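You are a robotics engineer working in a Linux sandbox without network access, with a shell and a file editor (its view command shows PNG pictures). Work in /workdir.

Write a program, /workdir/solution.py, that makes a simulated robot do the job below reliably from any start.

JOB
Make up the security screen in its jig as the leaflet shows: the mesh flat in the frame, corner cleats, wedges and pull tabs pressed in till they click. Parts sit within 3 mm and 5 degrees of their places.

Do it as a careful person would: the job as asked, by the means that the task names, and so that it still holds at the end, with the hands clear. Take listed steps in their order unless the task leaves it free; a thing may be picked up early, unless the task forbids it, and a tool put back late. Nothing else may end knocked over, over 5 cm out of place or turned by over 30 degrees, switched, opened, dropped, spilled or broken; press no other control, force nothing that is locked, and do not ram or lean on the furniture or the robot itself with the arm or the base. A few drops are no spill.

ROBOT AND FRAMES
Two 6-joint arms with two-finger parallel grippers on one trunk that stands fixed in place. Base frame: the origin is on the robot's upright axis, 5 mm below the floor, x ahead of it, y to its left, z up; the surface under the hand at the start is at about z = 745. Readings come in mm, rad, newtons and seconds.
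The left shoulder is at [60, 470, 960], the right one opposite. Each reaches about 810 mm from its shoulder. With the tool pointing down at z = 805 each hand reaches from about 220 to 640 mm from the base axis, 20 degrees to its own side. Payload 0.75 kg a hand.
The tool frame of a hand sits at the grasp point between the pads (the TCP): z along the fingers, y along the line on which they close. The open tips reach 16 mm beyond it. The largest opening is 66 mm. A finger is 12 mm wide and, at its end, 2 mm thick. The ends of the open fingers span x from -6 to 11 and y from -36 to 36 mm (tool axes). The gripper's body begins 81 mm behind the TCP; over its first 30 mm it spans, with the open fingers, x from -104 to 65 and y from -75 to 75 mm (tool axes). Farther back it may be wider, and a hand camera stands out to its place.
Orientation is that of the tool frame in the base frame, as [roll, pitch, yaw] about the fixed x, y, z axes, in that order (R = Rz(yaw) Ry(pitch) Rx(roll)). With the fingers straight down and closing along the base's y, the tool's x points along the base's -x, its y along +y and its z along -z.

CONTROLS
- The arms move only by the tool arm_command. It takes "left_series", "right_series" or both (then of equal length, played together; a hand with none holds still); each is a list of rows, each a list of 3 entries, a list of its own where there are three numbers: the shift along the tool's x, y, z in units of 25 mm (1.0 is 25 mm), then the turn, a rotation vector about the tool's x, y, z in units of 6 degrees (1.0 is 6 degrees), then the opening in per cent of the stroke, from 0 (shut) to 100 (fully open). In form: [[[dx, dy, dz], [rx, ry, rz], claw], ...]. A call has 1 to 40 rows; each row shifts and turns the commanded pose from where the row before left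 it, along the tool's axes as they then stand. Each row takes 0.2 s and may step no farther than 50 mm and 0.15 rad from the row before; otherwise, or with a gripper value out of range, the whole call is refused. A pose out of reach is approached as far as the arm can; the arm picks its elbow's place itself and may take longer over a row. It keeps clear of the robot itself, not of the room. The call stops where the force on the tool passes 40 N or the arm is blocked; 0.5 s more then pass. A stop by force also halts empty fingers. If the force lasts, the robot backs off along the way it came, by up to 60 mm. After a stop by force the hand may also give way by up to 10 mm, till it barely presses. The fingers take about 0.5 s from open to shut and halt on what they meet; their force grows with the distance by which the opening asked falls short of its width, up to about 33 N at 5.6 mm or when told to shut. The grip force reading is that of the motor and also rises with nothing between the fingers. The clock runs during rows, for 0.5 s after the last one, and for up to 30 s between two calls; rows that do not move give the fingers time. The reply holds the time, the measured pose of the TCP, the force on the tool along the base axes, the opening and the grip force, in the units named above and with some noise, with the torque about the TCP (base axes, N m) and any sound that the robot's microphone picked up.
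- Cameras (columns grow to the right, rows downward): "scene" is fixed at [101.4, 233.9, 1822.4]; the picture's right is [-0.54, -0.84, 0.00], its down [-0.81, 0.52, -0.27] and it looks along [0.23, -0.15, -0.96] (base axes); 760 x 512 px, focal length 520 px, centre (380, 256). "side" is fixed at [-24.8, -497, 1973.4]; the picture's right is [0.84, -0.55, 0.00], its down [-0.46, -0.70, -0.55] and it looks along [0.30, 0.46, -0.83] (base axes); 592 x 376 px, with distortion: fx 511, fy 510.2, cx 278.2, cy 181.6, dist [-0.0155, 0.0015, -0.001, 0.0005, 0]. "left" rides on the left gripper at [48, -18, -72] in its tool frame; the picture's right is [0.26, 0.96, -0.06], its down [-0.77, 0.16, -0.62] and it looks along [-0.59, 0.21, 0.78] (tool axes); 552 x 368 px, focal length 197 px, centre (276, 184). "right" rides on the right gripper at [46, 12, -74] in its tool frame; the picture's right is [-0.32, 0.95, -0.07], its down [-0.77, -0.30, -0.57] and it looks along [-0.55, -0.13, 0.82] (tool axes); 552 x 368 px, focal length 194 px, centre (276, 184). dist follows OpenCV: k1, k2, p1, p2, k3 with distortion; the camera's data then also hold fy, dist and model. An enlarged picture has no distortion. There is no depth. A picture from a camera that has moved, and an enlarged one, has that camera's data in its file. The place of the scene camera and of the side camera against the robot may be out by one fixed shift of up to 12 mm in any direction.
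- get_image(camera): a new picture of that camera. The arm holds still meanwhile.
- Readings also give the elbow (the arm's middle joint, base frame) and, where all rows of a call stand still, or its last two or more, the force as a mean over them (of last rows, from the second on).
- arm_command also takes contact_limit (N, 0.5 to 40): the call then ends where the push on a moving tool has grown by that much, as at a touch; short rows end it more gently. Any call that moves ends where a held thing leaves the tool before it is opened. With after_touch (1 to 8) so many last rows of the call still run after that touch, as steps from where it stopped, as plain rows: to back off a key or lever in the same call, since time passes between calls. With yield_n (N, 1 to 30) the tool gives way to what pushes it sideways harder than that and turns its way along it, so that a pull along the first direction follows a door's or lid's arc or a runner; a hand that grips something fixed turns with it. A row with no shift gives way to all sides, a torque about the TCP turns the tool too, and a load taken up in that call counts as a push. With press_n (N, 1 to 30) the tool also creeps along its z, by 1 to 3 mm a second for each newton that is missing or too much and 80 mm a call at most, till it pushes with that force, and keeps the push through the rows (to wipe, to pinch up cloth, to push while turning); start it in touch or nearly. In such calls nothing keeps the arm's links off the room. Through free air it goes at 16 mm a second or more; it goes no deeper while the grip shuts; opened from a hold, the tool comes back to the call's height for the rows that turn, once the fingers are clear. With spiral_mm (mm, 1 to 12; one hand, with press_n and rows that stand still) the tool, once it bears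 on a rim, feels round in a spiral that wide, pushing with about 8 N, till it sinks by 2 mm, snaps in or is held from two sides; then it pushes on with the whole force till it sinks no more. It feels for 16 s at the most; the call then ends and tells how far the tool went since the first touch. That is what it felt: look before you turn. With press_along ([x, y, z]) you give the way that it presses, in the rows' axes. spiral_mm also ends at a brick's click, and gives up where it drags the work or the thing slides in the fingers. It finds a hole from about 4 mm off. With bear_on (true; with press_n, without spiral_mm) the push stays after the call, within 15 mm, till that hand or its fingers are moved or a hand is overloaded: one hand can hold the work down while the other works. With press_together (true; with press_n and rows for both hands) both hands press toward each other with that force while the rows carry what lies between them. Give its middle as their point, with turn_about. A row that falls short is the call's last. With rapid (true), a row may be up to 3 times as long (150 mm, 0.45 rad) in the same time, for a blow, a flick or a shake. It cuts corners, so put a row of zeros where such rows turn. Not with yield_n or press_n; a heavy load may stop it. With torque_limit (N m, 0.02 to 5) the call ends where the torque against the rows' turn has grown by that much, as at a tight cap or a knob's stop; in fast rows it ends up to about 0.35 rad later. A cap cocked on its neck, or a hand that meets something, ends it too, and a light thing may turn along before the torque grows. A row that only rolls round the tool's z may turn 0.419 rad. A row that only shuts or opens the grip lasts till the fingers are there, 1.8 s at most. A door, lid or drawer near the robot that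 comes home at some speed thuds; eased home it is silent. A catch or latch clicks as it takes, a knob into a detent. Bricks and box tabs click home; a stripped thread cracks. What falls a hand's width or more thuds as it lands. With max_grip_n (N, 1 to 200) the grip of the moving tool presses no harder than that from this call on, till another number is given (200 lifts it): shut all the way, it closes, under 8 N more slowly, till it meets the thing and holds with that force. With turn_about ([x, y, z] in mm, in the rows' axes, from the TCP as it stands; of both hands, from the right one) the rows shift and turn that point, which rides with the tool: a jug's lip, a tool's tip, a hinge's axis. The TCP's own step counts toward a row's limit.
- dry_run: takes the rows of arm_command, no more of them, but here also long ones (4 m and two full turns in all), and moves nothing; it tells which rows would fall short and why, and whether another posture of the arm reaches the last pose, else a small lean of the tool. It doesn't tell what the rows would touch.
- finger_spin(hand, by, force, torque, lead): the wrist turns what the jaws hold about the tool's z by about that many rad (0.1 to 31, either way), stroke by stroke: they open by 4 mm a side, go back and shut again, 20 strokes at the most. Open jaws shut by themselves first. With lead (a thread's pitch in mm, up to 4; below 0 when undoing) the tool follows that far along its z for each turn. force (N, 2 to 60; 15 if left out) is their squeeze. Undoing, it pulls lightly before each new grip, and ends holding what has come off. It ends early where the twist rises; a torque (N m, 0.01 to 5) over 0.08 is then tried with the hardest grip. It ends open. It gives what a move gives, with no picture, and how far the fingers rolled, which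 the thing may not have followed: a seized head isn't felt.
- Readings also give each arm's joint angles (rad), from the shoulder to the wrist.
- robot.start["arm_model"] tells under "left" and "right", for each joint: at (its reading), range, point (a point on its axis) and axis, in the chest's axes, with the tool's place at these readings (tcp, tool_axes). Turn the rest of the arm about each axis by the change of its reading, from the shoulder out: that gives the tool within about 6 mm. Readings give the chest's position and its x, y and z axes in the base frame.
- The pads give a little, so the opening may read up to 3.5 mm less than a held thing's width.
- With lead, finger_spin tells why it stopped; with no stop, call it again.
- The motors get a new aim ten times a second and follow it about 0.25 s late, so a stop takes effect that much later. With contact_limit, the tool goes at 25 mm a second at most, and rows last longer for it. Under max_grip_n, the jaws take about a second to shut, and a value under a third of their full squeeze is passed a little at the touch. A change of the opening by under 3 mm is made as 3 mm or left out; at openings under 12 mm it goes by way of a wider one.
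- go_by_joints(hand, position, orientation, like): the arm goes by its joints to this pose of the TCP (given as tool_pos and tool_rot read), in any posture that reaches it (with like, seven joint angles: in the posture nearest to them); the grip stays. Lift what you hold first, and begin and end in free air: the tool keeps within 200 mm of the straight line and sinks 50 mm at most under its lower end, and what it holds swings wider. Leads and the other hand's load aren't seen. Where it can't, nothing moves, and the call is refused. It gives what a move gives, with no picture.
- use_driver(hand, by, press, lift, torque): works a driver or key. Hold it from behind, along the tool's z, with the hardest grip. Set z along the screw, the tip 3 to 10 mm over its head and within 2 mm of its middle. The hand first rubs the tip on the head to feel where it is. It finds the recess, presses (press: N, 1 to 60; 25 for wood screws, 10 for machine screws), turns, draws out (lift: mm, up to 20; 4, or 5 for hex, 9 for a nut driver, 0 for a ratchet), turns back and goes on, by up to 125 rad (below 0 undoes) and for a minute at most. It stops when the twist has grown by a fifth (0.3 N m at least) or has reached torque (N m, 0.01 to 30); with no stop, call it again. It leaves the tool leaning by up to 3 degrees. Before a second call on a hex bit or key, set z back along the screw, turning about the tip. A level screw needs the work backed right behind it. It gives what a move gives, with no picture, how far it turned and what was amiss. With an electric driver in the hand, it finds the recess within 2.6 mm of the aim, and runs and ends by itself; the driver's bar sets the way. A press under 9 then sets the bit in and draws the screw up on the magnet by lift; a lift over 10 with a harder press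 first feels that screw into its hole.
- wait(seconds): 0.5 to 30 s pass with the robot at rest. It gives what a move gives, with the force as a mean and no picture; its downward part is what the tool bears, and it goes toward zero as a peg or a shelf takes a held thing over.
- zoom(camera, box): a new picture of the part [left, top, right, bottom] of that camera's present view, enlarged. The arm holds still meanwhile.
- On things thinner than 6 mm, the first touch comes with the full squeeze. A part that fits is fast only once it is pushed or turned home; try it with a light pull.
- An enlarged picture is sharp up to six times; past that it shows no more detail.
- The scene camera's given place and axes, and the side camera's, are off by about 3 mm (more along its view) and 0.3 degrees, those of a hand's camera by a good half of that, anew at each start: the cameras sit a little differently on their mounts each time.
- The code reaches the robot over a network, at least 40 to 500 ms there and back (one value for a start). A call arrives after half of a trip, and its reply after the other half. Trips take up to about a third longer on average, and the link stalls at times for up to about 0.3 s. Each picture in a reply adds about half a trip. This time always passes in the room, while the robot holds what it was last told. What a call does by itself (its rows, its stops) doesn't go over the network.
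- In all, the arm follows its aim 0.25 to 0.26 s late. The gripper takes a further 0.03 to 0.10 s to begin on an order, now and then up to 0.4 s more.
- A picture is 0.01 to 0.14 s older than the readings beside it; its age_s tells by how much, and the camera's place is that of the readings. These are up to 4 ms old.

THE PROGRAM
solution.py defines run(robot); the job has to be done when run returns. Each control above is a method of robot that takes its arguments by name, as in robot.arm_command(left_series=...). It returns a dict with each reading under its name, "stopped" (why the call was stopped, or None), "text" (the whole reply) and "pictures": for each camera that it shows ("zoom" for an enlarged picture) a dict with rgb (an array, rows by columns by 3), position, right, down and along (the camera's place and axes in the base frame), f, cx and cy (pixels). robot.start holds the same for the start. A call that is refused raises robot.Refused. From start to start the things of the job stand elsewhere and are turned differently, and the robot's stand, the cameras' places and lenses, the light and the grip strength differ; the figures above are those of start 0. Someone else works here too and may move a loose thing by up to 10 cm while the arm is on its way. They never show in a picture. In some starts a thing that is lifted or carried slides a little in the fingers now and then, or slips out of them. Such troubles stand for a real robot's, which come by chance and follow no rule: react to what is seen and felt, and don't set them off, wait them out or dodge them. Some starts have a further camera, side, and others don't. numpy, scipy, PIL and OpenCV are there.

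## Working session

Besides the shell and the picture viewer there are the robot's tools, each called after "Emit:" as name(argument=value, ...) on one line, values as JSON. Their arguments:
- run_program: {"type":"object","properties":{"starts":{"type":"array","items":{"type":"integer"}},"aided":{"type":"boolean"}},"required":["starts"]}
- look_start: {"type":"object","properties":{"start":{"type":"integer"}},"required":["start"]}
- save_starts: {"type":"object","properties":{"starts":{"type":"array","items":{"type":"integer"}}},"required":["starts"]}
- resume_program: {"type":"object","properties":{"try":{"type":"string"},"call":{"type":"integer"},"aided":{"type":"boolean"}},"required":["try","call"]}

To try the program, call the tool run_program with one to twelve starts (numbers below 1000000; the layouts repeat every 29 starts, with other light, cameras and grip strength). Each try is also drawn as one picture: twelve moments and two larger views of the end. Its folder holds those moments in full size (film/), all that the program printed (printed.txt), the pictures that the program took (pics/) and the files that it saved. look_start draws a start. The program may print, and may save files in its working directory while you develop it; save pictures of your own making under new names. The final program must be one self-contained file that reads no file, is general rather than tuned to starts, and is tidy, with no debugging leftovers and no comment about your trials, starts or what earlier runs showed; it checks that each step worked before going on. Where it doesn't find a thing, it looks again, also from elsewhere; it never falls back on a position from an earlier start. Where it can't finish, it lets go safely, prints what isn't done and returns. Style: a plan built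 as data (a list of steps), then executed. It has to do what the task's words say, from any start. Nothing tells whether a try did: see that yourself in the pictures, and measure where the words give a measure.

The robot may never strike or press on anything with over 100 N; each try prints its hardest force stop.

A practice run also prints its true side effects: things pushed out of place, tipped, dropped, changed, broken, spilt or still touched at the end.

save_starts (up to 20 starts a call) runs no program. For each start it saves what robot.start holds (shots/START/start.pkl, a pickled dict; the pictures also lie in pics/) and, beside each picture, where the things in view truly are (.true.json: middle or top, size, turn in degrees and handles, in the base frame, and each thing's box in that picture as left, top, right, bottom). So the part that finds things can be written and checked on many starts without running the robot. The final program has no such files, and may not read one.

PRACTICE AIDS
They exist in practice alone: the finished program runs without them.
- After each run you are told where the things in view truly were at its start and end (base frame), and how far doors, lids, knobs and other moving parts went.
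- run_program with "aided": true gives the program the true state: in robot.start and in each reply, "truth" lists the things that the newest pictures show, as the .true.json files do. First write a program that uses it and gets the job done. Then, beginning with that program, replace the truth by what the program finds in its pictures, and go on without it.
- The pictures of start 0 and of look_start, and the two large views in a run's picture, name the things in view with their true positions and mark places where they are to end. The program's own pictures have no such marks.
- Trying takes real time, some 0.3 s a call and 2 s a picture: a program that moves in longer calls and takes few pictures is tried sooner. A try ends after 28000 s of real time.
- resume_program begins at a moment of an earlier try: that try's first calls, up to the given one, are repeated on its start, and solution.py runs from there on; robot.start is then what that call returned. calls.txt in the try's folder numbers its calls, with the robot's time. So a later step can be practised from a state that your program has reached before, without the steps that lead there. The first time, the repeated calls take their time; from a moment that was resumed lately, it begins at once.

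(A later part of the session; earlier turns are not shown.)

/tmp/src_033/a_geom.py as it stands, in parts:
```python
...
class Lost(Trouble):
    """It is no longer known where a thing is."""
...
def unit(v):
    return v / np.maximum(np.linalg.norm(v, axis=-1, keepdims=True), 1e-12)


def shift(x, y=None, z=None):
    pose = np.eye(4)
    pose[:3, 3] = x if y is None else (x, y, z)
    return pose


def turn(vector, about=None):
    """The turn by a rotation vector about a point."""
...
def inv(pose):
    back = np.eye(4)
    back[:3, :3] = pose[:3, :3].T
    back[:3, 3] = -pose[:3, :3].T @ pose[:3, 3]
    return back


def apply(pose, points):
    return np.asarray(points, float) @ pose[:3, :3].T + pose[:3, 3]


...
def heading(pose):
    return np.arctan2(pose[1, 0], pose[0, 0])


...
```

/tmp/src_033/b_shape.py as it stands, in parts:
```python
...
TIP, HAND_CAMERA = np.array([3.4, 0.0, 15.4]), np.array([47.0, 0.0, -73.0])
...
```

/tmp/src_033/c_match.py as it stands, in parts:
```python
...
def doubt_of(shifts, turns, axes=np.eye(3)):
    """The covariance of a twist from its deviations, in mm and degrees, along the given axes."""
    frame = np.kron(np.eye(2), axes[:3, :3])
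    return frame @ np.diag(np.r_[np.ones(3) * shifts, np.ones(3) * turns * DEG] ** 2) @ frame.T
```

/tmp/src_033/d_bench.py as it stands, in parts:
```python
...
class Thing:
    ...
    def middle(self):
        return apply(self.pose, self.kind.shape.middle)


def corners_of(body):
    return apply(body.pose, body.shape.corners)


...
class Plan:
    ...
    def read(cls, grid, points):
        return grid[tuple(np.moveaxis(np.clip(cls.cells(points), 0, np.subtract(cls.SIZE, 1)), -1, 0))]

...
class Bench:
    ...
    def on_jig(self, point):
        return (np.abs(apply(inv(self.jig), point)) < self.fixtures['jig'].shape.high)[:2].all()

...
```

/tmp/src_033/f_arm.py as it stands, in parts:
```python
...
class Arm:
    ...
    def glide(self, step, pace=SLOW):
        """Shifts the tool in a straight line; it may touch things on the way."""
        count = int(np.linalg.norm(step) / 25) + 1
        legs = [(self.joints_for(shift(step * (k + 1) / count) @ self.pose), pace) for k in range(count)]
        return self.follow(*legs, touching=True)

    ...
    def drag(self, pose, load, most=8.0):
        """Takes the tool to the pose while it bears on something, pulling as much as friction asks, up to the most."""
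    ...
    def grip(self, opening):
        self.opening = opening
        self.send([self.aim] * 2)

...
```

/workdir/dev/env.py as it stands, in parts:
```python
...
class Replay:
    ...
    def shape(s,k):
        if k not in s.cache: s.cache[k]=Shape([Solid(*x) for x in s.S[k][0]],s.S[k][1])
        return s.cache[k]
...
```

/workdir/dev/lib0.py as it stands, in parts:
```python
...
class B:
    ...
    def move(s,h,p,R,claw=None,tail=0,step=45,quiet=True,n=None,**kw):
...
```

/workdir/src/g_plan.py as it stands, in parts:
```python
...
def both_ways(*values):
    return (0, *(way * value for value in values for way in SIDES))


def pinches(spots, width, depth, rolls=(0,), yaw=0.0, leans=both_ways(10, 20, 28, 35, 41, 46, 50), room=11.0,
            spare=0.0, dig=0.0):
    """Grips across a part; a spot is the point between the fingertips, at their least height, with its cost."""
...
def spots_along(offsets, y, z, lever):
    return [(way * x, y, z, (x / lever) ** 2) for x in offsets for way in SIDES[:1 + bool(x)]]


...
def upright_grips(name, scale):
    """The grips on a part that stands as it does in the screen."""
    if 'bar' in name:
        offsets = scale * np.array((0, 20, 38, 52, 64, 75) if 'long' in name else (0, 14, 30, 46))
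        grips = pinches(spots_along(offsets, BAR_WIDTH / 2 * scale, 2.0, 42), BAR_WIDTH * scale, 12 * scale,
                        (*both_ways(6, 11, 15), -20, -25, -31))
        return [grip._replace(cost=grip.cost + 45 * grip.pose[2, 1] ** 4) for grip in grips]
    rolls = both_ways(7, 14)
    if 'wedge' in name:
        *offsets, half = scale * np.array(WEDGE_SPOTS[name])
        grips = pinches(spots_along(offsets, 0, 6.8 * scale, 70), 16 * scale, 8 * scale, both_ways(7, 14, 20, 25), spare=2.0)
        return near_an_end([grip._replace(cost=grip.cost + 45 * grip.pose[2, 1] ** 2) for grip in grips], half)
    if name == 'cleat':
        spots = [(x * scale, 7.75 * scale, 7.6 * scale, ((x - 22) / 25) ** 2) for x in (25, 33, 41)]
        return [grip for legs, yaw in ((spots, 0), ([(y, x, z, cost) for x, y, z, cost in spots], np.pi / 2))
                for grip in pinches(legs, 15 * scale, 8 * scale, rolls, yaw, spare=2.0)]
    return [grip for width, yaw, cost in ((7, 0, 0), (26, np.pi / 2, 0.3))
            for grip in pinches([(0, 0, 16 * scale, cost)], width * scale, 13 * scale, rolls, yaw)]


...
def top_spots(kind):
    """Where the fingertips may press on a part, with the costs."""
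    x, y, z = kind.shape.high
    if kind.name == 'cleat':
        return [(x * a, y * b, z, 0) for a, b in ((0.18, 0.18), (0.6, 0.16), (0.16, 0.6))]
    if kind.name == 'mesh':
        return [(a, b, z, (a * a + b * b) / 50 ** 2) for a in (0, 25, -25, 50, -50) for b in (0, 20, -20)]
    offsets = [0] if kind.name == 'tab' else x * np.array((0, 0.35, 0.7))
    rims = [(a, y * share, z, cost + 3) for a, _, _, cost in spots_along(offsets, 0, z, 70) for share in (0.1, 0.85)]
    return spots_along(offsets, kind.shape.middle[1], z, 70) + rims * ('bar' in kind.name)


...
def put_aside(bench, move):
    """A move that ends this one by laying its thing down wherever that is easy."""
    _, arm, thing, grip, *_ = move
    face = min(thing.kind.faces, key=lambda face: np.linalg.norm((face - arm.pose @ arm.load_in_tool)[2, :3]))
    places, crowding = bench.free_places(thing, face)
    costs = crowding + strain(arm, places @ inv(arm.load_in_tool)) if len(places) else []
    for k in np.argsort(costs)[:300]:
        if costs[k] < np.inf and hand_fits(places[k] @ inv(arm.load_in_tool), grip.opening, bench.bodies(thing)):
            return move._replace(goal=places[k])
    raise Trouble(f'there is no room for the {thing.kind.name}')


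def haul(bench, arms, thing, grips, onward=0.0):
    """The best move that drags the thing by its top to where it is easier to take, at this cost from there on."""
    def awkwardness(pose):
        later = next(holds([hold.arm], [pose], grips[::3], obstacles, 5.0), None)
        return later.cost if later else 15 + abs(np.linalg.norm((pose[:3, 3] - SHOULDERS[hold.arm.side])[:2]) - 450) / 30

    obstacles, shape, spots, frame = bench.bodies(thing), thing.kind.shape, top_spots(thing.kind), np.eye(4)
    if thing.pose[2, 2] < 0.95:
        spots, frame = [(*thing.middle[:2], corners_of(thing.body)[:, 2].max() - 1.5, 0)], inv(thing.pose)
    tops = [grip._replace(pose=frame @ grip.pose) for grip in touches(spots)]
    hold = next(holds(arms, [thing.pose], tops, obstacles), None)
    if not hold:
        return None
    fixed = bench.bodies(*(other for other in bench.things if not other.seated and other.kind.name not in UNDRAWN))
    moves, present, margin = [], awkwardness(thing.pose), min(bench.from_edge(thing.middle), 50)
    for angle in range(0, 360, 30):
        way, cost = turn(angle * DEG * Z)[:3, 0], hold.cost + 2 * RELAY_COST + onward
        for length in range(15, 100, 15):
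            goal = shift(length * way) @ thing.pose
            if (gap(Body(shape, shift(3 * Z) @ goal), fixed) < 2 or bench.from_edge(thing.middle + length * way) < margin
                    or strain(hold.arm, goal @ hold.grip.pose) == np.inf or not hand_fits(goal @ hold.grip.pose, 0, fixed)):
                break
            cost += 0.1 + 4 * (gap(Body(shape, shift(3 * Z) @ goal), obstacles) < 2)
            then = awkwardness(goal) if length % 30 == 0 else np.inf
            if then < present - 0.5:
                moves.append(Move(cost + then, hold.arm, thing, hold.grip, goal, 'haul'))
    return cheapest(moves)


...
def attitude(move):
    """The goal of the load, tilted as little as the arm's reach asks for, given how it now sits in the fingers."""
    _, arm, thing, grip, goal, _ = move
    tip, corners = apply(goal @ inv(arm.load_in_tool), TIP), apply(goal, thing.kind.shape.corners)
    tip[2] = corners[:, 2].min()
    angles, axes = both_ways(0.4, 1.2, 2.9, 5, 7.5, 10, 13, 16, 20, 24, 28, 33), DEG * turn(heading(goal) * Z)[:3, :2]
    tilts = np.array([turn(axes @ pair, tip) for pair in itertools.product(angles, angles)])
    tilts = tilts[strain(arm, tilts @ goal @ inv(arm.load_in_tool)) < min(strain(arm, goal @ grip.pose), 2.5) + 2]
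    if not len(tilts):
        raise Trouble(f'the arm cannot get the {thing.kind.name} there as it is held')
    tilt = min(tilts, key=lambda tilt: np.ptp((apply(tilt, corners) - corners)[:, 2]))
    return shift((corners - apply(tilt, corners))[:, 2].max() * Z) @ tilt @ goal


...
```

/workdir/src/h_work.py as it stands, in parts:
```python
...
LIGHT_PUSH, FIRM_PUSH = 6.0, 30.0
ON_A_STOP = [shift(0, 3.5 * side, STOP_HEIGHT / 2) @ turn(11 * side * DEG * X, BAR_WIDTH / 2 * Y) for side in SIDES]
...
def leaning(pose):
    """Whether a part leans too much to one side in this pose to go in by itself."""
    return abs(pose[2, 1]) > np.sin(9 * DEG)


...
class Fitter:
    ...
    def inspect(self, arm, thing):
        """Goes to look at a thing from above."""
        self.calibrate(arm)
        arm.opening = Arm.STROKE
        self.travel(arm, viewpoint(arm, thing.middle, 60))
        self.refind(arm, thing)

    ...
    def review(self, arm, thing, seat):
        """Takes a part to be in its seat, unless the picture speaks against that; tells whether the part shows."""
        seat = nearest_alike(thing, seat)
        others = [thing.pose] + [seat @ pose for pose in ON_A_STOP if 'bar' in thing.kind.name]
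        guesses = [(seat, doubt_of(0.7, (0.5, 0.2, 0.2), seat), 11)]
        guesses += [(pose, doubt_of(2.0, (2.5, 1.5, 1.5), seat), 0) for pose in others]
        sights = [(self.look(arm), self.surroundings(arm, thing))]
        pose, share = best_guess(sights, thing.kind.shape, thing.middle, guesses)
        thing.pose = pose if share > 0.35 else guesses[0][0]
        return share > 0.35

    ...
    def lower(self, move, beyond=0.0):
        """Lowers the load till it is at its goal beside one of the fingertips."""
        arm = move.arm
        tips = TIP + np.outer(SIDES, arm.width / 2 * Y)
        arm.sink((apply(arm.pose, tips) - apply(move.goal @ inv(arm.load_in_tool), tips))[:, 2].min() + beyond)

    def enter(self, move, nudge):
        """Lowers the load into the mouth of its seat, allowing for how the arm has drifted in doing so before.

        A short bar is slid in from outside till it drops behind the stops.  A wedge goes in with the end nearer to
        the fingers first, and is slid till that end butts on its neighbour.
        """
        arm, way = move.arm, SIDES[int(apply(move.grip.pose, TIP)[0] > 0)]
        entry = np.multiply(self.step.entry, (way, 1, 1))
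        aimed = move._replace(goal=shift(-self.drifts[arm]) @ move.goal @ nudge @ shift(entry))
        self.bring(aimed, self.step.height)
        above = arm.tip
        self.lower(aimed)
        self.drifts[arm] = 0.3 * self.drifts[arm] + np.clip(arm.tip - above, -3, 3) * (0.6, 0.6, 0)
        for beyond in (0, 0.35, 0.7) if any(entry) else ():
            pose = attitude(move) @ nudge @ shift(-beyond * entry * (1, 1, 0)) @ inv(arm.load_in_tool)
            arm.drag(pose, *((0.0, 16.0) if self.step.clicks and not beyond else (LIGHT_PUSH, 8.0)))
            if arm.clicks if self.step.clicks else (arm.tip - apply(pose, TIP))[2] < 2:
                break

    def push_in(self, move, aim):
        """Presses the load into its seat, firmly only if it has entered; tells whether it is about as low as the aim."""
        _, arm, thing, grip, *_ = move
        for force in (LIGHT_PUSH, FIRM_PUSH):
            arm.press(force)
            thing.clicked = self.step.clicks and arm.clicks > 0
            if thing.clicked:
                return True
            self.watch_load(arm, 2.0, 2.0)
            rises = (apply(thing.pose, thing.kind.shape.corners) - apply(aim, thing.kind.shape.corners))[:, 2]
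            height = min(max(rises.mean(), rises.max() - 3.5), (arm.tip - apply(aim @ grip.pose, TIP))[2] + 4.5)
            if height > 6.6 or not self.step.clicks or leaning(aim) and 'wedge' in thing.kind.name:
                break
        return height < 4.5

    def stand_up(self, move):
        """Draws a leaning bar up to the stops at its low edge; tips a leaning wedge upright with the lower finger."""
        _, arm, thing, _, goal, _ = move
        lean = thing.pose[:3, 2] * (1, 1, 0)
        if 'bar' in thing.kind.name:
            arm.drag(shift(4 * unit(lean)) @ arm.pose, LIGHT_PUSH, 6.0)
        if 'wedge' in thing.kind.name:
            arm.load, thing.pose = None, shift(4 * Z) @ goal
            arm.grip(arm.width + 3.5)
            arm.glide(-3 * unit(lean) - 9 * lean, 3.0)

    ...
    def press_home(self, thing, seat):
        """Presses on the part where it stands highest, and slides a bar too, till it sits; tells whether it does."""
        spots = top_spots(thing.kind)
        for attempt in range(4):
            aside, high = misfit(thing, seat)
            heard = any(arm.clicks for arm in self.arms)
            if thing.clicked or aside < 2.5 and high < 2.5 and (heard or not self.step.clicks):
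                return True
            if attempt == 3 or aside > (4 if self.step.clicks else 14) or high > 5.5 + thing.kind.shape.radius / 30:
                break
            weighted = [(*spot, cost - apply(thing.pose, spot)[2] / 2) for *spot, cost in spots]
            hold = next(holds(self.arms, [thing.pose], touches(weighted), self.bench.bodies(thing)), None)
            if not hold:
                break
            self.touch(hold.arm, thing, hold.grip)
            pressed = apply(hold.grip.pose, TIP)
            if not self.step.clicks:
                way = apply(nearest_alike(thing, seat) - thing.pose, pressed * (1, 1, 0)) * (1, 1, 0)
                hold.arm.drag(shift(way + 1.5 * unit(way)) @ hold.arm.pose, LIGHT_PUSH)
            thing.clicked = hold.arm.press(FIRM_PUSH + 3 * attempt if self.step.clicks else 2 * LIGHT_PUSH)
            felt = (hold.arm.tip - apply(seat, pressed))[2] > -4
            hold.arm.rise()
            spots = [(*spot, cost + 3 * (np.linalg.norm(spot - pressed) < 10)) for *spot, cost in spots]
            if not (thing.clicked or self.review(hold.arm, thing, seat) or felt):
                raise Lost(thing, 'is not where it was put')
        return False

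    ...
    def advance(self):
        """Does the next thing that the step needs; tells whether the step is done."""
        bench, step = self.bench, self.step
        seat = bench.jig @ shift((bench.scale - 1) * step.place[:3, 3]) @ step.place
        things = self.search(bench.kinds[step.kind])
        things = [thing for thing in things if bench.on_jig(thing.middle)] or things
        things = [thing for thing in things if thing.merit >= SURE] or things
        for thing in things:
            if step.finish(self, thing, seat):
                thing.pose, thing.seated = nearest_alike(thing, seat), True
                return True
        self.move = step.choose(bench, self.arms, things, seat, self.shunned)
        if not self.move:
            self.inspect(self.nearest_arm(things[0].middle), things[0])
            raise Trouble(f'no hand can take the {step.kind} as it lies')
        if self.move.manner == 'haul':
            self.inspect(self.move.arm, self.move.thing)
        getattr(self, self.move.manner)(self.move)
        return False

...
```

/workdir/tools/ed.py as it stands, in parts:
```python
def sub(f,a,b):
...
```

```bash
cd /workdir && cat src/f_arm.py
```

```text
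# ---------------------------------------------------------------- moving an arm

def stride(first, second):
    """The length of a step between two tool poses; a turn counts like the arc of a 330 mm lever."""
    twist = twist_between(first, second)
    return max(np.linalg.norm(twist[:3]), 330 * np.linalg.norm(twist[3:]))


def along_pads(pose):
    """The steepest way up that keeps the pads of a tool in this pose in their planes."""
    return unit(Z - pose[2, 1] * pose[:3, 1])


class Arm:
    """One arm with its gripper and camera.  Poses are the tool's true ones, on the scene camera's map.

    Friction makes each joint trail its command by a lag that depends on the way it last moved; the lags are
    learnt as the arm goes and added to the commands.  The joints are springs, so a force is a further offset.
    """
    STROKE, READING_SIGNS = 65.9, {'left': (-1, 1, 1, -1, 1, -1), 'right': 1}
    FAST, BRISK, SLOW = 36.0, 15.0, 5.0
    HOOK = np.array([14, 26, 24, 24, 24, 26]) / 1000
    LAG_LIMIT = np.array([25, 55, 55, 60, 45, 35]) / 1000
    STIFFNESS = np.array([100, 260, 200, 25, 100, 18]) * 1000.0

    def __init__(self, robot, side):
        self.robot, self.side = robot, side
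        self.joints = self.width = self.force = self.hemmed = None
        self.clicks, self.knocks, self.adrift = 0, 0, True
        self.note(robot.start)
        self.aim, self.opening = chain(side, self.joints)[0], self.STROKE
        self.calibration = Calibration(side, inv(self.aim) @ View(robot.start['pictures'][side]).told)
        self.lags = np.array([[-5, -30, -13, -2, -3, -5], [5, -5, -2, 2, 3, 5]]) / 1000
        self.ways = np.zeros(6)
        self.load = self.load_in_tool = self.load_width = None

    def note(self, reply):
        """Takes in the readings; gives the reason if the robot stopped."""
        pose = shift(reply[f'{self.side}_tool_pos'])
        pose[:3, :3] = Rotation.from_euler('xyz', reply[f'{self.side}_tool_rot']).as_matrix()
        self.joints, self.width = joints_of(self.side, pose), reply[f'{self.side}_grip_width']
        self.force = reply[f'{self.side}_force']
        self.clicks += bool(re.search('heard.*(snap|click)', reply['text']))
        self.adrift |= 'out of reach' in reply['text']
        self.hemmed = "the robot's body" in reply['text']
        return reply['stopped']

    @property
    def pose(self):
        return self.calibration.tool(self.joints)

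    @property
    def tip(self):
        return apply(self.pose, TIP)

    @property
    def fingers(self):
        return Body(finger_shape(round(2 * self.width) / 2), self.pose)

    def joints_for(self, pose):
        return np.clip(self.calibration.joints(pose), JOINT_LOW, JOINT_HIGH)

    def check_reach(self, pose, tolerance):
        if stride(self.calibration.tool(self.joints_for(pose)), pose) > tolerance:
            raise Trouble(f'the {self.side} arm does not reach that far')

    def give(self, force):
        """The offsets of the joints' commands that make the fingertips push with this force."""
        pose, rates = chain(self.side, self.joints)
        return rates.T @ np.r_[force, np.cross(pose[:3, :3] @ TIP, force)] / self.STIFFNESS

    def lose_aim(self):
        self.aim, self.adrift = chain(self.side, self.joints + self.lags.mean(0))[0], True

    def anchor(self):
        """Restates the commanded pose, which a stop leaves unknown.  The tool has to be in free air."""
        if self.adrift:
            self.lose_aim()
            angles = Rotation.from_matrix(self.aim[:3, :3]).as_euler('xyz')
            posture = np.insert(self.joints * self.READING_SIGNS[self.side], 2, 0)
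            with contextlib.suppress(self.robot.Refused):
                self.adrift = bool(self.note(self.robot.go_by_joints(
                    hand=self.side, position=self.aim[:3, 3].tolist(), orientation=angles.tolist(), like=posture.tolist())))

    def send(self, aims, touching=False):
        """Commands these poses in turn; tells whether all went through.  Only an intended touch may stop them."""
        rows, claw = [], float(np.clip(100 * self.opening / self.STROKE, 0, 100))
        for aim in aims:
            count = int(stride(self.aim, aim) / 48) + 1
            for step in [twist_between(self.aim, aim) / count] * count:
                row, self.aim = inv(self.aim) @ twisted(self.aim, step), twisted(self.aim, step)
                rows.append([(row[:3, 3] / 25).tolist(), (rotvec(row) / (6 * DEG)).tolist(), claw])
        for first in range(0, len(rows), 40):
            stop = self.note(self.robot.arm_command(**{f'{self.side}_series': rows[first:first + 40]})) or ''
            if stop:
                self.lose_aim()
            if self.load and ('left the tool' in stop or self.width < max(self.load_width - 4, 0.3)):
                thing, self.load = self.load, None
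                raise Lost(thing, 'slipped out of the fingers')
            if stop and not touching and 'left the tool' not in stop:
                self.knocks += 1
                raise Trouble(f'the {self.side} arm was {stop.split(";")[0]}')
            if stop:
                return False
        return True

    def follow(self, *legs, force=np.zeros(3), touching=False):
        """Goes straight in joint space along legs of (joints, mm a row)."""
        start, aims, give = self.joints, [], self.give(force)
        for end, pace in legs:
            poses = [chain(self.side, joints)[0] for joints in np.linspace(start, end, 5)]
            count = max(1, round(4 * max(map(stride, poses, poses[1:])) / pace))
            for joints in np.linspace(start, end, count + 1)[1:]:
                self.ways = np.clip(self.ways + (end - start) / count / 0.0015, -1, 1)
                lag = self.lags.mean(0) + self.ways * (self.lags[1] - self.lags[0]) / 2
                aims.append(chain(self.side, joints + lag + give)[0])
            start = end
        return self.send(aims, touching)

    def arrive(self, pose, legs=()):
        """Comes down on the pose through free air with every joint on the move, and learns the lags from it."""
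        goal = self.joints_for(pose)
        back = self.joints_for(shift(14 * Z) @ pose) - goal
        rising = (back < 0.004).astype(int)
        hook = goal + (1 - 2 * rising) * np.maximum(np.abs(back), self.HOOK)
        self.anchor()
        self.follow(*legs, (hook, self.BRISK), (hook, self.BRISK), (goal, 9.0))
        miss = goal - self.joints
        if np.abs(miss).max() > 0.08 or self.force[2] > 11:
            self.knocks, self.adrift = self.knocks + 1, True
            raise Trouble(f'the {self.side} arm did not get where it was sent')
        if not self.adrift:
            change = np.clip(miss, -0.015, 0.015) * np.where(rising == [[0], [1]], 0.6, 0.2)
            self.lags = np.clip(self.lags + change, -self.LAG_LIMIT, self.LAG_LIMIT)
            self.adrift = (np.abs(self.lags) == self.LAG_LIMIT).any()

    def settle(self, pose, points, tolerance):
        """Repeats the arrival until these points of the tool frame lie within the tolerance, which widens."""
        self.check_reach(pose, 8.0)
        for attempt in range(16):
            if (apart(self.pose, pose, points) < np.multiply(tolerance, 1.14 ** attempt)).all():
                return
            self.arrive(pose)
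        raise Trouble(f'the {self.side} arm does not come to rest where it should')

    def glide(self, step, pace=SLOW):
        """Shifts the tool in a straight line; it may touch things on the way."""
        count = int(np.linalg.norm(step) / 25) + 1
        legs = [(self.joints_for(shift(step * (k + 1) / count) @ self.pose), pace) for k in range(count)]
        return self.follow(*legs, touching=True)

    def stand_off(self):
        """Gets the hand away from the robot's plinth, where most moves would be held back."""
        for step in ((12, 0, 3), (15, 0, 12), (20, 0, 20)):
            if plinth_room(self.side, self.joints[None])[0] < 1 or self.hemmed:
                self.glide(np.array(step))

    def rise(self):
        self.glide(32 * along_pads(self.pose), 8.0)

    def sink(self, depth, up=Z):
        """Lowers the fingertips by this much, or till they bear lightly on something."""
        height = self.tip[2] - depth
        going = self.glide(-depth * up / up[2])
        for _ in range(2):
            if going and self.tip[2] > height + 1.0 and self.force[2] < 9:
                going = self.send([shift(max(height - self.tip[2], -2.5) * Z) @ self.aim], touching=True)

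    def press(self, most):
        """Bears down ever harder, up to about this force or till something clicks, and lets off again."""
        start, give, clicks, tip = joints_of(self.side, self.aim), self.give(-Z), self.clicks, self.tip
        for force in np.linspace(0, most, int(np.ceil(most / 6)) + 1)[1:]:
            if not self.send([chain(self.side, start + (force - less) * give)[0] for less in (2.5, 0)], touching=True):
                return self.clicks > clicks
            if self.clicks > clicks or np.linalg.norm(self.tip - tip) > 9:
                break
        self.send([chain(self.side, start + share * force * give)[0] for share in (0.6, 0.3, 0)], touching=True)
        return self.clicks > clicks

    def drag(self, pose, load, most=8.0):
        """Takes the tool to the pose while it bears on something, pulling as much as friction asks, up to the most."""
        goal, pull = apply(pose, TIP), np.zeros(3)
        way = unit((goal - self.tip) * (1, 1, 0))
        for _ in range(10 + int(np.linalg.norm(goal - self.tip) / 8)):
            tip, left = self.tip, twist_between(self.pose, pose, self.tip) * (1, 1, 0, 1, 1, 1)
            step = left * min(1, 15 / max(np.linalg.norm(left[:3]), 1))
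            joints = self.joints_for(twisted(self.pose, step, tip))
            if not self.follow((joints, self.SLOW), force=pull - load * Z, touching=True):
                return
            short = (tip + step[:3] - self.tip) * (1, 1, 0)
            pull += unit(short) * min(0.5 + 0.2 * np.linalg.norm(short), 1.5) * most / 8
            if (goal - self.tip) @ way < 0.4 or np.linalg.norm(pull) > most or abs(goal - self.tip)[2] > 9:
                break
        self.follow((self.joints, self.SLOW), force=-load * Z, touching=True)

    def grip(self, opening):
        self.opening = opening
        self.send([self.aim] * 2)

    def lift(self, thing, in_tool, width):
        self.load, self.load_in_tool, self.load_width = thing, in_tool, width
        thing.merit, thing.unclear, thing.handled = max(thing.merit, SURE), False, True
        self.glide(35 * Z, 9.0)

    def release(self):
        """Eases off, opens the fingers and lifts them clear."""
        if self.load:
            self.load.pose, self.load = self.pose @ self.load_in_tool, None
        self.opening = max(self.width + 8, 21 * (self.width > 3))
        self.follow(*[(self.joints, self.SLOW)] * 2, touching=True)
        self.rise()

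    def sweep(self, poses, openings):
        for pose, self.opening in zip(poses, openings):
            self.follow((self.joints_for(pose), 9.0))

    def picture(self):
        view = View(self.robot.get_image(camera=self.side)['pictures'][self.side])
        self.joints = joints_of(self.side, view.told @ inv(self.calibration.mount))
        view.pose = self.camera(self.calibration.values)
        self.calibration.wander(self.pose[:3, 3])
        return view

    def camera(self, values):
        return self.calibration.camera(self.joints, values)

    def learn_fingers(self, view):
        """Finds the camera's place on the gripper from how it sees the fingers."""
        tips, roots = (Body(finger_shape(self.width, FINGER_SECTIONS[k:k + 2]), np.eye(4)) for k in (0, 1))
        self.calibration.learn(view, self.calibration.camera_in_tool, TIP, [tips], [roots], doubt_of(0.5, 0.2))
```

```bash
cd /workdir && sed -n '/^def likeness/,/^def /p' src/c_match.py; grep -n "glaring" src/*.py; cat tools/ed.py; cat dev/env.py; cat dev/t_survey2.py
```

```text
def likeness(view, body, others, floor, cast):
    """How much of the difference between the picture and a drawing of the others goes when the body is drawn in.

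    cast is the log colour in which the camera sees the grey table.
    """
    def features(tones):
        tones = (tones - tones.mean((1, 2), keepdims=True)) @ (np.eye(3) - 0.17)
        return tones.reshape(len(tones), -1)

    def misfit(bodies):
        drawn = features(drawings(view, pixels, bodies, floor))
        return np.min([cdist(gain * drawn, seen, 'sqeuclidean') / (seen ** 2).sum(1) for gain in (0.55, 0.75, 1.0)])

    corners, depth = view.project(apply(body.pose, body.shape.corners))
    millimetre = view.focal / max(depth.mean(), 40)
    rim = np.clip(corners[:, None] + 5 * millimetre * np.array(QUARTERS), -1e4, 1e4)
    area = cv2.fillConvexPoly(np.zeros(view.rgb.shape[:2], np.uint8), cv2.convexHull(np.int32(rim).reshape(-1, 2)), 1)
    pixels = np.random.default_rng(0).permutation(np.argwhere(area)[:, ::-1])[:2000]
    if len(pixels) < 100:
        return 0.0
    shifts = 0.4 * millimetre * (np.argwhere(np.ones((13, 13))) - 6)
    seen = features(sample(np.log(view.smooth + 20), pixels + shifts[:, None]) - cast)
    return 1 - misfit([body, *others]) / misfit(others)


def visible_edges(view, bodies, others, most=700):
src/c_match.py:20:        self.glaring = False  # In glare, a dark part may look lighter than what it lies on.
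src/c_match.py:150:    return Edges(points[use], across[use], (unit(contrast) * sure[:, None])[use] * (not view.glaring),
src/d_bench.py:307:                view.glaring = kind.tint == GREENISH and plan.read(plan.tones, place).mean() > -0.1
def sub(f,a,b):
    f='/workdir/src/'+f if '/' not in f else f
    s=open(f).read(); assert s.count(a)==1,(f,s.count(a),a); open(f,'w').write(s.replace(a,b))
def between(f,a,b,new):
    f='/workdir/src/'+f if '/' not in f else f
    s=open(f).read(); assert s.count(a)==1,(f,s.count(a),a); i=s.index(a); j=s.index(b,i+1) if b else len(s); open(f,'w').write(s[:i]+new+s[j:])
import sys,glob,pickle,time,os
os.environ.setdefault('OMP_NUM_THREADS','1');os.environ.setdefault('OPENBLAS_NUM_THREADS','1')
sys.path.insert(0,'/workdir/tools')
from common import loadpic,log8,S8,truth,Image
for f in sorted(glob.glob('/workdir/src/*.py')): exec(compile(open(f).read(),f,'exec'))
np.set_printoptions(linewidth=200,suppress=True,precision=2)
def overlay(view,bodies,others=(),g=0.7,im=None,col=(0,255,255)):
    if im is None: im=np.ascontiguousarray((255*(view.rgb/255.)**g).astype('uint8'))
    e=visible_edges(view,bodies,list(others))
    if len(e.points)==0: return im
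    pl,ev=edge_peaks(view,e,3,2); ok=((abs(pl)<1.2*e.blur[:,None])&(ev>.3)).any(1)
    for u,o in zip(view.project(e.points)[0],ok): cv2.circle(im,(int(u[0]*16),int(u[1]*16)),12,col if o else (255,0,0),-1,cv2.LINE_AA,4)
    return im
def sheet(ims,cols=3,w=480,out='/tmp/a.png'):
    h=int(w*ims[0].shape[0]/ims[0].shape[1]); ims=[cv2.resize(i,(w,h),interpolation=cv2.INTER_AREA) for i in ims]
    while len(ims)%cols: ims.append(ims[0]*0)
    Image.fromarray(np.vstack([np.hstack(ims[k:k+cols]) for k in range(0,len(ims),cols)])).save(out)
def label(im,t): cv2.putText(im,t,(4,16),0,.55,(0,0,0),3);cv2.putText(im,t,(4,16),0,.55,(255,255,0),1); return im
def readpose(s,h):
    T=shift(np.array(s[h+'_tool_pos'],float));T[:3,:3]=Rotation.from_euler('xyz',s[h+'_tool_rot']).as_matrix();return T
class FakeScene:
    def __init__(s,i):
        L=log8(i); s.L=L
        s.full=[l for l in L if l[0]=='pic' and l[2]=='full'][0]; s.truth=pickle.load(open('/workdir/dev/truth%d.pkl'%i,'rb')); s.full=s.full[4]
        T=[l[1]['rgb'].astype('f4') for l in L if l[0]=='tile']; F=cv2.resize(s.full['rgb'].astype('f4'),(2280,1536))
        for k in range(9):
            r=F[k//3*512:][:512,k%3*760:][:,:760]; T[k]=T[k]*np.median((r+1)/(T[k]+1))
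        s.big=np.vstack([np.hstack(T[k:k+3]) for k in(0,3,6)]); s.n=0
    def get_image(s,camera): return {'pictures':{'scene':s.full}}
    def zoom(s,camera,box):
        s.n+=1; l,t,r,b=box; k=760/(r-l); p=dict(s.full); p.update(f=p['f']*k,cx=(p['cx']-l)*k,cy=(p['cy']-t)*k)
        M=np.array([[3/k,0,3*l+1.5/k-.5],[0,3/k,3*t+1.5/k-.5]])
        p['rgb']=np.clip(cv2.warpAffine(s.big,M,(760,512),flags=cv2.WARP_INVERSE_MAP|cv2.INTER_CUBIC),0,255).astype('u1')
        return {'pictures':{'zoom':p}}
def loadbench(i):
    s,F,T=pickle.load(open('/workdir/dev/bench/bench%d.pkl'%i,'rb')); b=Bench(None); b.scale=s; b.kinds=part_kinds(s)
    b.fixtures.update({k:Body({'jig':Shape(jig_solids(),s),'leaflet':Shape(leaflet_solids()),'rest':Shape(rest_solids())}[k],v) for k,v in F.items() if k in('jig','leaflet','rest')})
    b.things=[Thing(b.kinds[n],p,doubt_of(1,1)) for n,p in T if abs(p[1,3])<590 or p[1,3]>0]; b.footprints=np.vstack([apply(p,s.corners) for s,p in [b.fixtures['jig']]+[t.body for t in b.things]]); return b
def topmap(b,extra=(),k=0.36):
    im=np.full((int(760*k),int(1400*k),3),235,'u1'); P=lambda p:np.c_[(700-p[:,1])*k,(900-p[:,0])*k].round().astype('i4')
    for s in SHOULDERS.values():
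        for r in (590,700): cv2.circle(im,tuple(int(v) for v in P(s[None])[0]),int(r*k),(150,150,255),1,cv2.LINE_AA)
    for shape,pose in sorted([*b.bodies(),*extra],key=lambda o:o.pose[2,3]):
        cv2.fillConvexPoly(im,cv2.convexHull(P(apply(pose,shape.corners))),[int(c*.85) for c in shape.colours[0]],cv2.LINE_AA)
    return im
def loadlog(r): return pickle.load(open('/workdir/runs/%s/log.pkl'%r,'rb'))
def logpic(L,n):
    c=[l for l in L if l[0]=='call' and l[1]==n][0]; p=dict(list(c[4]['pictures'].values())[0]); p['rgb']=cv2.imdecode(p['rgb'],1); return p
def picnums(L,a,b): return [l[1] for l in L if l[0]=='call' and a<=l[1]<=b and l[2] in('get_image','zoom') and isinstance(l[4],dict)]
def bright(p,g=.7): return np.ascontiguousarray((255*(p['rgb']/255.)**g).astype('u1'))
class Replay:
    def __init__(s,r):
        s.L=loadlog(r); s.S=[l[1] for l in s.L if l[0]=='shapes'][0]; s.cache={}; s.M=[]; n=0
        for l in s.L:
            if l[0]=='call': n=l[1]
            if l[0]=='match': s.M.append((n,l))
    def shape(s,k):
        if k not in s.cache: s.cache[k]=Shape([Solid(*x) for x in s.S[k][0]],s.S[k][1])
        return s.cache[k]
    def B(s,bs): return [Body(s.shape(k),p.astype(float)) for k,p in bs]
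    def args(s,l):
        sights,bodies,pivot,doubt=l[5]; out=[]
        for n,w,pose,o in sights:
            v=View(logpic(s.L,n),pose); out.append((v.woven(w[0]) if w else v,s.B(o)))
        return out,s.B(bodies),pivot,doubt
    def pick(s,who,a=0,b=1e9): return [(n,l) for n,l in s.M if a<=n<=b and re.search(who,l[1])]
    def draw(s,n,l,again=False,k=0,filt=False):
        sights,bodies,pivot,doubt=s.args(l)
        if again: m=match(sights,bodies,pivot,doubt); M,sh=m.motion,m.share
        else: M,sh=twisted(np.eye(4),l[4],pivot),l[2]
        v,o=sights[k]
        return label(overlay(v,[Body(b.shape,M@b.pose) for b in bodies],o,im=np.ascontiguousarray((v.smooth*1.5).clip(0,255).astype('u1')) if filt else None),'%d %s %.2f'%(n,l[1],sh))
class Dummy: pass
def state_at(r,n,L=None):
    """Fitter as saved at the last step end before call n."""
    L=L or loadlog(r); k=0; blob=None
    for l in L:
        if l[0]=='call': k=l[1]
        if l[0]=='state' and k<=n: blob=l[1]
    rb=Dummy(); rb.start=dict([l[1] for l in L if l[0]=='start'][0]); rb.start['pictures']={k:{**p,'rgb':cv2.imdecode(p['rgb'],1)} for k,p in rb.start['pictures'].items()}
    f=Fitter(rb); src=open('/workdir/dev/dbg.py').read(); exec(src[src.index('def load_state'):src.index('RESUME=')],globals()); load_state(f,blob); return f
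def scenes(L): return [l[1] for l in L if l[0]=='call' and l[2]=='get_image' and l[3]['camera']=='scene']
class LogScene:
    """Serves a logged scene picture and the logged zooms that followed it."""
    def __init__(s,L,n):
        s.full=logpic(L,n); s.z=[]; s.hit=s.n=0
        for l in L:
            if l[0]=='call' and l[1]==n: s.truth=l[4].get('truth')
            if l[0]=='call' and l[1]>n:
                if l[2]!='zoom': break
                s.z.append((np.array(l[3]['box']),logpic(L,l[1])))
    def get_image(s,camera): return {'pictures':{'scene':s.full}}
    def zoom(s,camera,box):
        s.n+=1; l,t,r,b=box; m=.12*(r-l); C=[(B[2]-B[0],k) for k,(B,p) in enumerate(s.z) if B[0]<l+1.5*m and B[1]<t+m and B[2]>r-1.5*m and B[3]>b-m]
        if C: s.hit+=1; return {'pictures':{'zoom':s.z[min(C)[1]][1]}}
        k=760/(r-l); p=dict(s.full); p.update(f=p['f']*k,cx=(p['cx']-l)*k,cy=(p['cy']-t)*k)
        p['rgb']=cv2.warpAffine(p['rgb'],np.array([[1/k,0,l+.5/k-.5],[0,1/k,t+.5/k-.5]]),(760,512),flags=cv2.WARP_INVERSE_MAP|cv2.INTER_CUBIC)
        return {'pictures':{'zoom':p}}
class DirScene(LogScene):
    """Serves a scene picture of a plain try, and the zooms that followed it."""
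    def __init__(s,r,n):
        d='/workdir/runs/%s/pics/'%r; s.full=loadpic(d+'%03d_scene.png'%n); s.z=[]; s.hit=s.n=0; k=n+1
        while os.path.exists(d+'%03d_zoom.png'%k):
            p=loadpic(d+'%03d_zoom.png'%k); m=p['f']/s.full['f']; l,t=s.full['cx']-p['cx']/m,s.full['cy']-p['cy']/m; h,w=p['rgb'].shape[:2]
            s.z.append((np.array([l,t,l+w/m,t+h/m]),p)); k+=1
def dirscenes(r): return sorted(int(os.path.basename(f).split('_')[0]) for f in glob.glob('/workdir/runs/%s/pics/*_scene.png'%r))
def fresh_fitter():
    rb=Dummy(); rb.start=pickle.load(open('/workdir/dev/start.pkl','rb')); return Fitter(rb)
def bench2(i):
    s,F,T,fp,bt,con=pickle.load(open('/workdir/dev/b2/%d.pkl'%i,'rb')); b=Bench(None); b.scale=s; b.kinds=part_kinds(s); b.footprints=fp; b.beyond_table=np.unpackbits(bt).reshape(Plan.SIZE)>0
    b.fixtures.update({k:Body({'jig':Shape(jig_solids(),s),'leaflet':Shape(leaflet_solids()),'rest':Shape(rest_solids())}[k],v) for k,v in F.items() if k in('jig','leaflet','rest')})
    b.things=[Thing(b.kinds[n],p,doubt_of(1,1),m) for n,p,m,u in T]; b.latest=Dummy(); b.latest.contrast=con.astype('f4'); return b
def seat_for(b,step): return b.jig@shift((b.scale-1)*step.place[:3,3])@step.place
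def staged(k,n):
    """The first-survey bench of layout k with the first n steps done."""
    b=bench2(k)
    for s in PLAN[:n]:
        L=b.loose(s.kind)
        if L: b.things.remove(L[0])
        t=Thing(b.kinds[s.kind],seat_for(b,s),doubt_of(1,1)); t.seated=True; b.things.append(t)
    return b
def gtxt(T): return 'tip %s z %s y %s'%(apply(T,TIP).round(),T[:3,2].round(2),T[:3,1].round(2))
exec(open('/workdir/dev/env.py').read())
NAME={'board':'wedge board','mesh':'steel mesh sheet','long bar':'long frame bar','short bar':'short frame bar','long wedge':'long mesh wedge','short wedge':'short mesh wedge','cleat':'corner cleat','tab':'pull tab'}
for a in sys.argv[1:]:
    L=loadlog(a.replace('s','_start')); S=scenes(L); r=LogScene(L,S[0]); b=Bench(r); b.find_jig(); r=b.robot=LogScene(L,S[1]); b.survey('long bar',True); out=''; E=[]
    for th in b.things:
        T=[t for t in r.truth if t['name']==NAME[th.kind.name]]; t=min(T,key=lambda t:np.linalg.norm(th.middle-t['centre'])) if T else dict(centre=th.middle,tilt=0); E.append((th,t,th.middle-t['centre']))
    m=np.median([e[2] for e in E],0)
    for th,t,e in E:
        bad=np.linalg.norm((e-m)[:2])>9 or abs(np.degrees(np.arccos(th.pose[2,2]))-t['tilt'])>8
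        if th.merit<1.25 or bad or th.unclear: out+=' %s%s%d%s'%(''.join(w[0] for w in th.kind.name.split()),'?'*bool(th.unclear),100*th.merit,'BAD%s%d/%d'%((e-m).round(),np.degrees(np.arccos(th.pose[2,2])),t['tilt']) if bad else '')
    g=min(gap(Body(b.kinds[s.kind].shape,shift(8*Z)@b.jig@shift((b.scale-1)*s.place[:3,3])@s.place),[t.body for t in b.of_kind('mesh')]) for s in PLAN[:4])
    print(a,'n',len(b.things),'zooms %d/%d'%(r.hit,r.n),'meshgap %.0f'%g,out,flush=True)
```

```bash
cd /workdir && sed -n '/^def bar_solids/,/^def leaflet_solids/p' src/b_shape.py; grep -n "^[A-Z_, ]* = " src/a_geom.py src/b_shape.py
```

```text
def bar_solids(half, pocket):
    """Origin under the middle of the outer wall, y inward."""
    steps = (0, 2.4, 14.8, 20.9, 27.3, 29.3, BAR_WIDTH)
    heights = (BAR_HEIGHT, BAR_FLOOR, BAR_HEIGHT, BAR_FLOOR, BAR_HEIGHT, BAR_LEDGE)
    solids = [Solid([[(end * (half - 0.35 - y), y, z) for y, z in ((a, 0), (b, 0), (b, h), (a, h))]
                     for end in SIDES], GREEN) for a, b, h in zip(steps, steps[1:], heights)]
    ribs = [block((end * 13.3, end * 19), (2.4, 14.8), (BAR_FLOOR, BAR_HEIGHT), GREEN) for end in SIDES]
    return solids + ribs * pocket


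def cleat_solids():
    """Origin under the outer corner, the legs along x and y."""
    head, plug = ((0.3, 48.3), (0.3, 15.2)), ((2.7, 47.3), (2.7, 14.5))
    return ([block(*head[::way], (7.8, 15.6), WHITE, 1.0) for way in SIDES]
            + [block(*plug[::way], (0, 7.8), WHITE, foot=(1.2, 1.8)) for way in SIDES])


def wedge_solids(half, tongue):
    """Origin under the middle of the tongue, x along it."""
    return [block((-half, half), (-8, 8), (7, 15), DARK, 1.5),
            block((-tongue, tongue), (-3, 3), (0, 7), DARK, foot=(1.1, 1.4))]


def tab_solids():
    """Origin under the middle of the plug, x along it."""
    return [block((-13, 13), (-5.8, 5.8), (0, 7.8), DARK, foot=(1.2, 1.8)),
            block((-16, 16), (-6.7, 6.7), (7.8, 12), DARK, 0.9),
            block((-13, 13), (-3.5, 3.5), (12, 28.6), DARK, 2.0)]


def mesh_solids():
    return [block((-MESH_LONG, MESH_LONG), (-MESH_SHORT, MESH_SHORT), (0, 2), DARK)]


def rest_solids():
    """The room that the rest takes up under the mesh, however it is turned."""
    rest = block((-51, 51), (-29, 29), (0, REST_HEIGHT - 3), BROWN)
    return [Solid(apply(turn(angle * DEG * Z), rest.rings), BROWN) for angle in (-30, 0, 30)]


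def board_solids():
    """Origin under the middle of the wedge board, x along its four grooves."""
    walls = (-78, -66.3, -59.7, -24.3, -17.7, 17.7, 24.3, 59.7, 66.3, 78)
    return ([block((-70, 70), (-78, 78), (0, BOARD_FLOOR), YELLOW)]
            + [block((-70, 70), ys, (BOARD_FLOOR, 16), YELLOW) for ys in zip(walls[::2], walls[1::2])])


TIP, HAND_CAMERA = np.array([3.4, 0.0, 15.4]), np.array([47.0, 0.0, -73.0])
FINGER_SECTIONS = ((15.4, -1.3, 8.6, -0.1, 0.7), (-30, -16.3, 17.9, 3.6, 20.5), (-62, -30, 26, 5, 36))


@functools.lru_cache(maxsize=200)
def finger_shape(opening, sections=FINGER_SECTIONS):
    """Both fingers in the tool frame."""
    solids = []
    for side in SIDES:
        rings = [[(x, side * (opening / 2 + y), z) for x, y in ((x0, y0), (x1, y0), (x1, y1), (x0, y1))]
                 for z, x0, x1, y0, y1 in sections]
        solids += [Solid(pair, BLACK) for pair in zip(rings, rings[1:])]
    return Shape(solids)


@functools.lru_cache(maxsize=200)
def jaws_shape(opening):
    """The fingers together with the room between them."""
    rings = [[(x, side * (opening / 2 + y), z) for x, side in ((x0, -1), (x1, -1), (x1, 1), (x0, 1))]
             for z, x0, x1, _, y in FINGER_SECTIONS]
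    return Shape([Solid(pair, BLACK) for pair in zip(rings, rings[1:])])


GRIPPER = Shape([block((-104, 65), (-75, 75), (-111, -81), BLACK), block((-60, 60), (-60, 60), (-230, -111), BLACK),
                 block((28, 68), (-42, 42), (-81, -60), BLACK)])


def trunk_solids():
    """The robot's plinth, and the room that each arm keeps free round its own foot."""
    ring = [97 * turn(k * np.pi / 4 * Z)[:3, 0] for k in range(8)]
    feet = [Solid([shoulder + ring + z * Z for z in (-220, 40)], BLACK) for shoulder in SHOULDERS.values()]
    return [block((-100, 160), (-590, 590), (740, 800), BLACK), *feet]


def leaflet_solids():
src/a_geom.py:21:DEG = np.pi / 180
src/a_geom.py:22:X, Y, Z = np.eye(3)
src/a_geom.py:23:SHOULDERS = {'left': np.array([60.0, 470.0, 960.0]), 'right': np.array([60.0, -470.0, 960.0])}
src/b_shape.py:7:GREY, YELLOW, BROWN, GREEN = (120, 120, 118), (215, 180, 105), (190, 140, 80), (48, 92, 60)
src/b_shape.py:8:WHITE, DARK, BLACK = (225, 222, 210), (58, 58, 56), (44, 44, 44)
src/b_shape.py:42:    SPACING = 1.2
src/b_shape.py:113:SIDES = (1, -1)
src/b_shape.py:114:QUARTERS = tuple(itertools.product(SIDES, SIDES))
src/b_shape.py:115:FRAME_LONG, FRAME_SHORT = 120.0, 90.0
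src/b_shape.py:116:BAR_WIDTH, BAR_HEIGHT, BAR_FLOOR, BAR_LEDGE = 36.0, 14.0, 6.0, 11.4
src/b_shape.py:117:PLATE, STOP_HEIGHT, REST_HEIGHT, BOARD_FLOOR = 12.0, 6.8, 26.5, 9.0
src/b_shape.py:118:MESH_LONG, MESH_SHORT, WIRE_PITCH = 90.0, 60.0, 60 / 23
src/b_shape.py:177:TIP, HAND_CAMERA = np.array([3.4, 0.0, 15.4]), np.array([47.0, 0.0, -73.0])
src/b_shape.py:178:FINGER_SECTIONS = ((15.4, -1.3, 8.6, -0.1, 0.7), (-30, -16.3, 17.9, 3.6, 20.5), (-62, -30, 26, 5, 36))
src/b_shape.py:200:GRIPPER = Shape([block((-104, 65), (-75, 75), (-111, -81), BLACK), block((-60, 60), (-60, 60), (-230, -111), BLACK),
```

```bash
cd /workdir && cp -r src /tmp/src_034 && cat > /tmp/e1.py <<'EOF'
exec(open('/workdir/tools/ed.py').read())
# 1
sub('g_plan.py',"""        grips = pinches(spots_along(offsets, 0, 6.8 * scale, 70), 16 * scale, 8 * scale, both_ways(7, 14, 20, 25), spare=2.0)
""","""        grips = pinches(spots_along(offsets, 0, 6.8 * scale, 70), 16 * scale, 8 * scale, both_ways(7, 14, 20, 25),
                        spare=0.5, dig=1.5)
""")
sub('h_work.py',"""        self.lower(aimed)
        self.drifts""","""        self.lower(aimed, max(apply(inv(arm.load_in_tool) - move.grip.pose, TIP)[2], 0) * any(entry))
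        self.drifts""")
sub('h_work.py',"""            height = min(max(rises.mean(), rises.max() - 3.5), (arm.tip - apply(aim @ grip.pose, TIP))[2] + 4.5)
            if height > 6.6 or not self.step.clicks or leaning(aim) and 'wedge' in thing.kind.name:
""","""            seen, felt = max(rises.mean(), rises.max() - 3.5), (arm.tip - apply(aim @ grip.pose, TIP))[2]
            height = np.clip(seen, felt - 0.5 if wedge else -np.inf, felt + 4.5)
            if height > 6.6 or not self.step.clicks or wedge and leaning(aim):
""")
sub('h_work.py',"""        _, arm, thing, grip, *_ = move
        for force in (LIGHT_PUSH, FIRM_PUSH):""","""        _, arm, thing, grip, *_ = move
        wedge = 'wedge' in thing.kind.name
        for force in (LIGHT_PUSH, FIRM_PUSH):""")
sub('g_plan.py',"""    return shift((corners - apply(tilt, corners))[:, 2].max() * Z) @ tilt @ goal""","""    return shift((corners.min(0) - apply(tilt, corners).min(0)) * Z) @ tilt @ goal""")
# 2
sub('h_work.py',"""            arm.glide(-3 * unit(lean) - 9 * lean, 3.0)""","""            arm.drag(shift(-3 * unit(lean) - 9 * lean) @ arm.pose, 0.0, 6.0)""")
# 3
sub('h_work.py',"""            pressed = apply(hold.grip.pose, TIP)
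            if not self.step.clicks:""","""            pressed = apply(hold.grip.pose, TIP)
            if 'wedge' in thing.kind.name and (hold.arm.tip - apply(seat, pressed))[2] > 7.3:
                raise Lost(thing, 'has fallen over')
            if not self.step.clicks:""")
sub('h_work.py',"""        if not self.move:
            self.inspect(""","""        if not self.move:
            if bench.on_jig(things[0].middle):
                raise Lost(things[0], 'lies awry on the jig')
            self.inspect(""")
sub('g_plan.py',"""        spots, frame = [(*thing.middle[:2], corners_of(thing.body)[:, 2].max() - 1.5, 0)], inv(thing.pose)
""","""        spots = spots_along(shape.high[0] * np.array((0, 0.4, 0.8)), 0, corners_of(thing.body)[:, 2].max() - 1.5, 70)
        frame = inv(thing.pose) @ shift(thing.middle * (1, 1, 0)) @ turn(heading(thing.pose) * Z)
""")
# 4
sub('g_plan.py',"""            then = awkwardness(goal) if length % 30 == 0 else np.inf
            if then < present - 0.5:""","""            then = awkwardness(goal) if length in (15, 30, 60, 90) else np.inf
            if then < present - 0.3:""")
sub('g_plan.py',"""    offsets = [0] if kind.name == 'tab' else x * np.array((0, 0.35, 0.7))
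    rims = [(a, y * share, z, cost + 3) for a, _, _, cost in spots_along(offsets, 0, z, 70) for share in (0.1, 0.85)]
    return spots_along(offsets, kind.shape.middle[1], z, 70) + rims * ('bar' in kind.name)
""","""    if 'bar' in kind.name:
        return [(*spot, cost + extra) for across, extra in ((0.5 * y, 0), (0.1 * y, 3), (0.79 * y, 3))
                for *spot, cost in spots_along((x - across - 6) * np.array((0, 0.45, 0.9)), across, z, 70)]
    return spots_along([0] if kind.name == 'tab' else x * np.array((0, 0.35, 0.7)), 0, z, 70)
""")
# 5
sub('h_work.py',"""        others = [thing.pose] + [seat @ pose for pose in ON_A_STOP if 'bar' in thing.kind.name]
        guesses = [(seat, doubt_of(0.7, (0.5, 0.2, 0.2), seat), 11)]
        guesses += [(pose, doubt_of(2.0, (2.5, 1.5, 1.5), seat), 0) for pose in others]
""","""        guesses = [(seat, doubt_of(0.7, (0.5, 0.2, 0.2), seat), 11), (thing.pose, doubt_of(2.0, (2.5, 1.5, 1.5), seat), 0)]
        if 'bar' in thing.kind.name:
            guesses += [(seat @ pose, doubt_of((3, 3, 0.7), (0.7, 0.5, 1.5), seat), 0) for pose in ON_A_STOP]
""")
EOF
python3 /tmp/e1.py && grep -n "def apply" -A4 src/a_geom.py && grep -n "def heading" -A4 src/a_geom.py && sed -n '/^def drawings/,/^def likeness/p' src/c_match.py
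```

```text
66:def apply(pose, points):
67-    return np.asarray(points, float) @ pose[:3, :3].T + pose[:3, 3]
68-
69-
70-def rotvec(pose):
90:def heading(pose):
91-    return np.arctan2(pose[1, 0], pose[0, 0])
92-
93-
94-def wrap(angle):
def drawings(view, pixels, bodies, floor):
    """The log colours of the models, lit from above.  Dark parts mirror that light more or less where they are level."""
    _, spots, normals, colours = first_hits(view, pixels, bodies, floor)
    light = np.maximum(normals[:, 2], 0) * (heights_under(spots, bodies, floor) < spots[:, 2] + 1)
    dark, rounded = colours.max(1) < 100, (colours == DARK).all(1)
    shiny = dark & (light > 0.97)
    for shape, pose in bodies:
        shiny[rounded] &= np.abs(shape.distance(apply(inv(pose), spots[rounded] - 1.5 * Z)) + 0.5) > 0.51
    colours *= (0.4 + np.where(dark, 0.3, 0.6) * light ** 2)[:, None]
    return np.log([colours + sheen * shiny[:, None] + 20 for sheen in (5, 30, 60, 90, 130, 180)])


def likeness(view, body, others, floor, cast):
```

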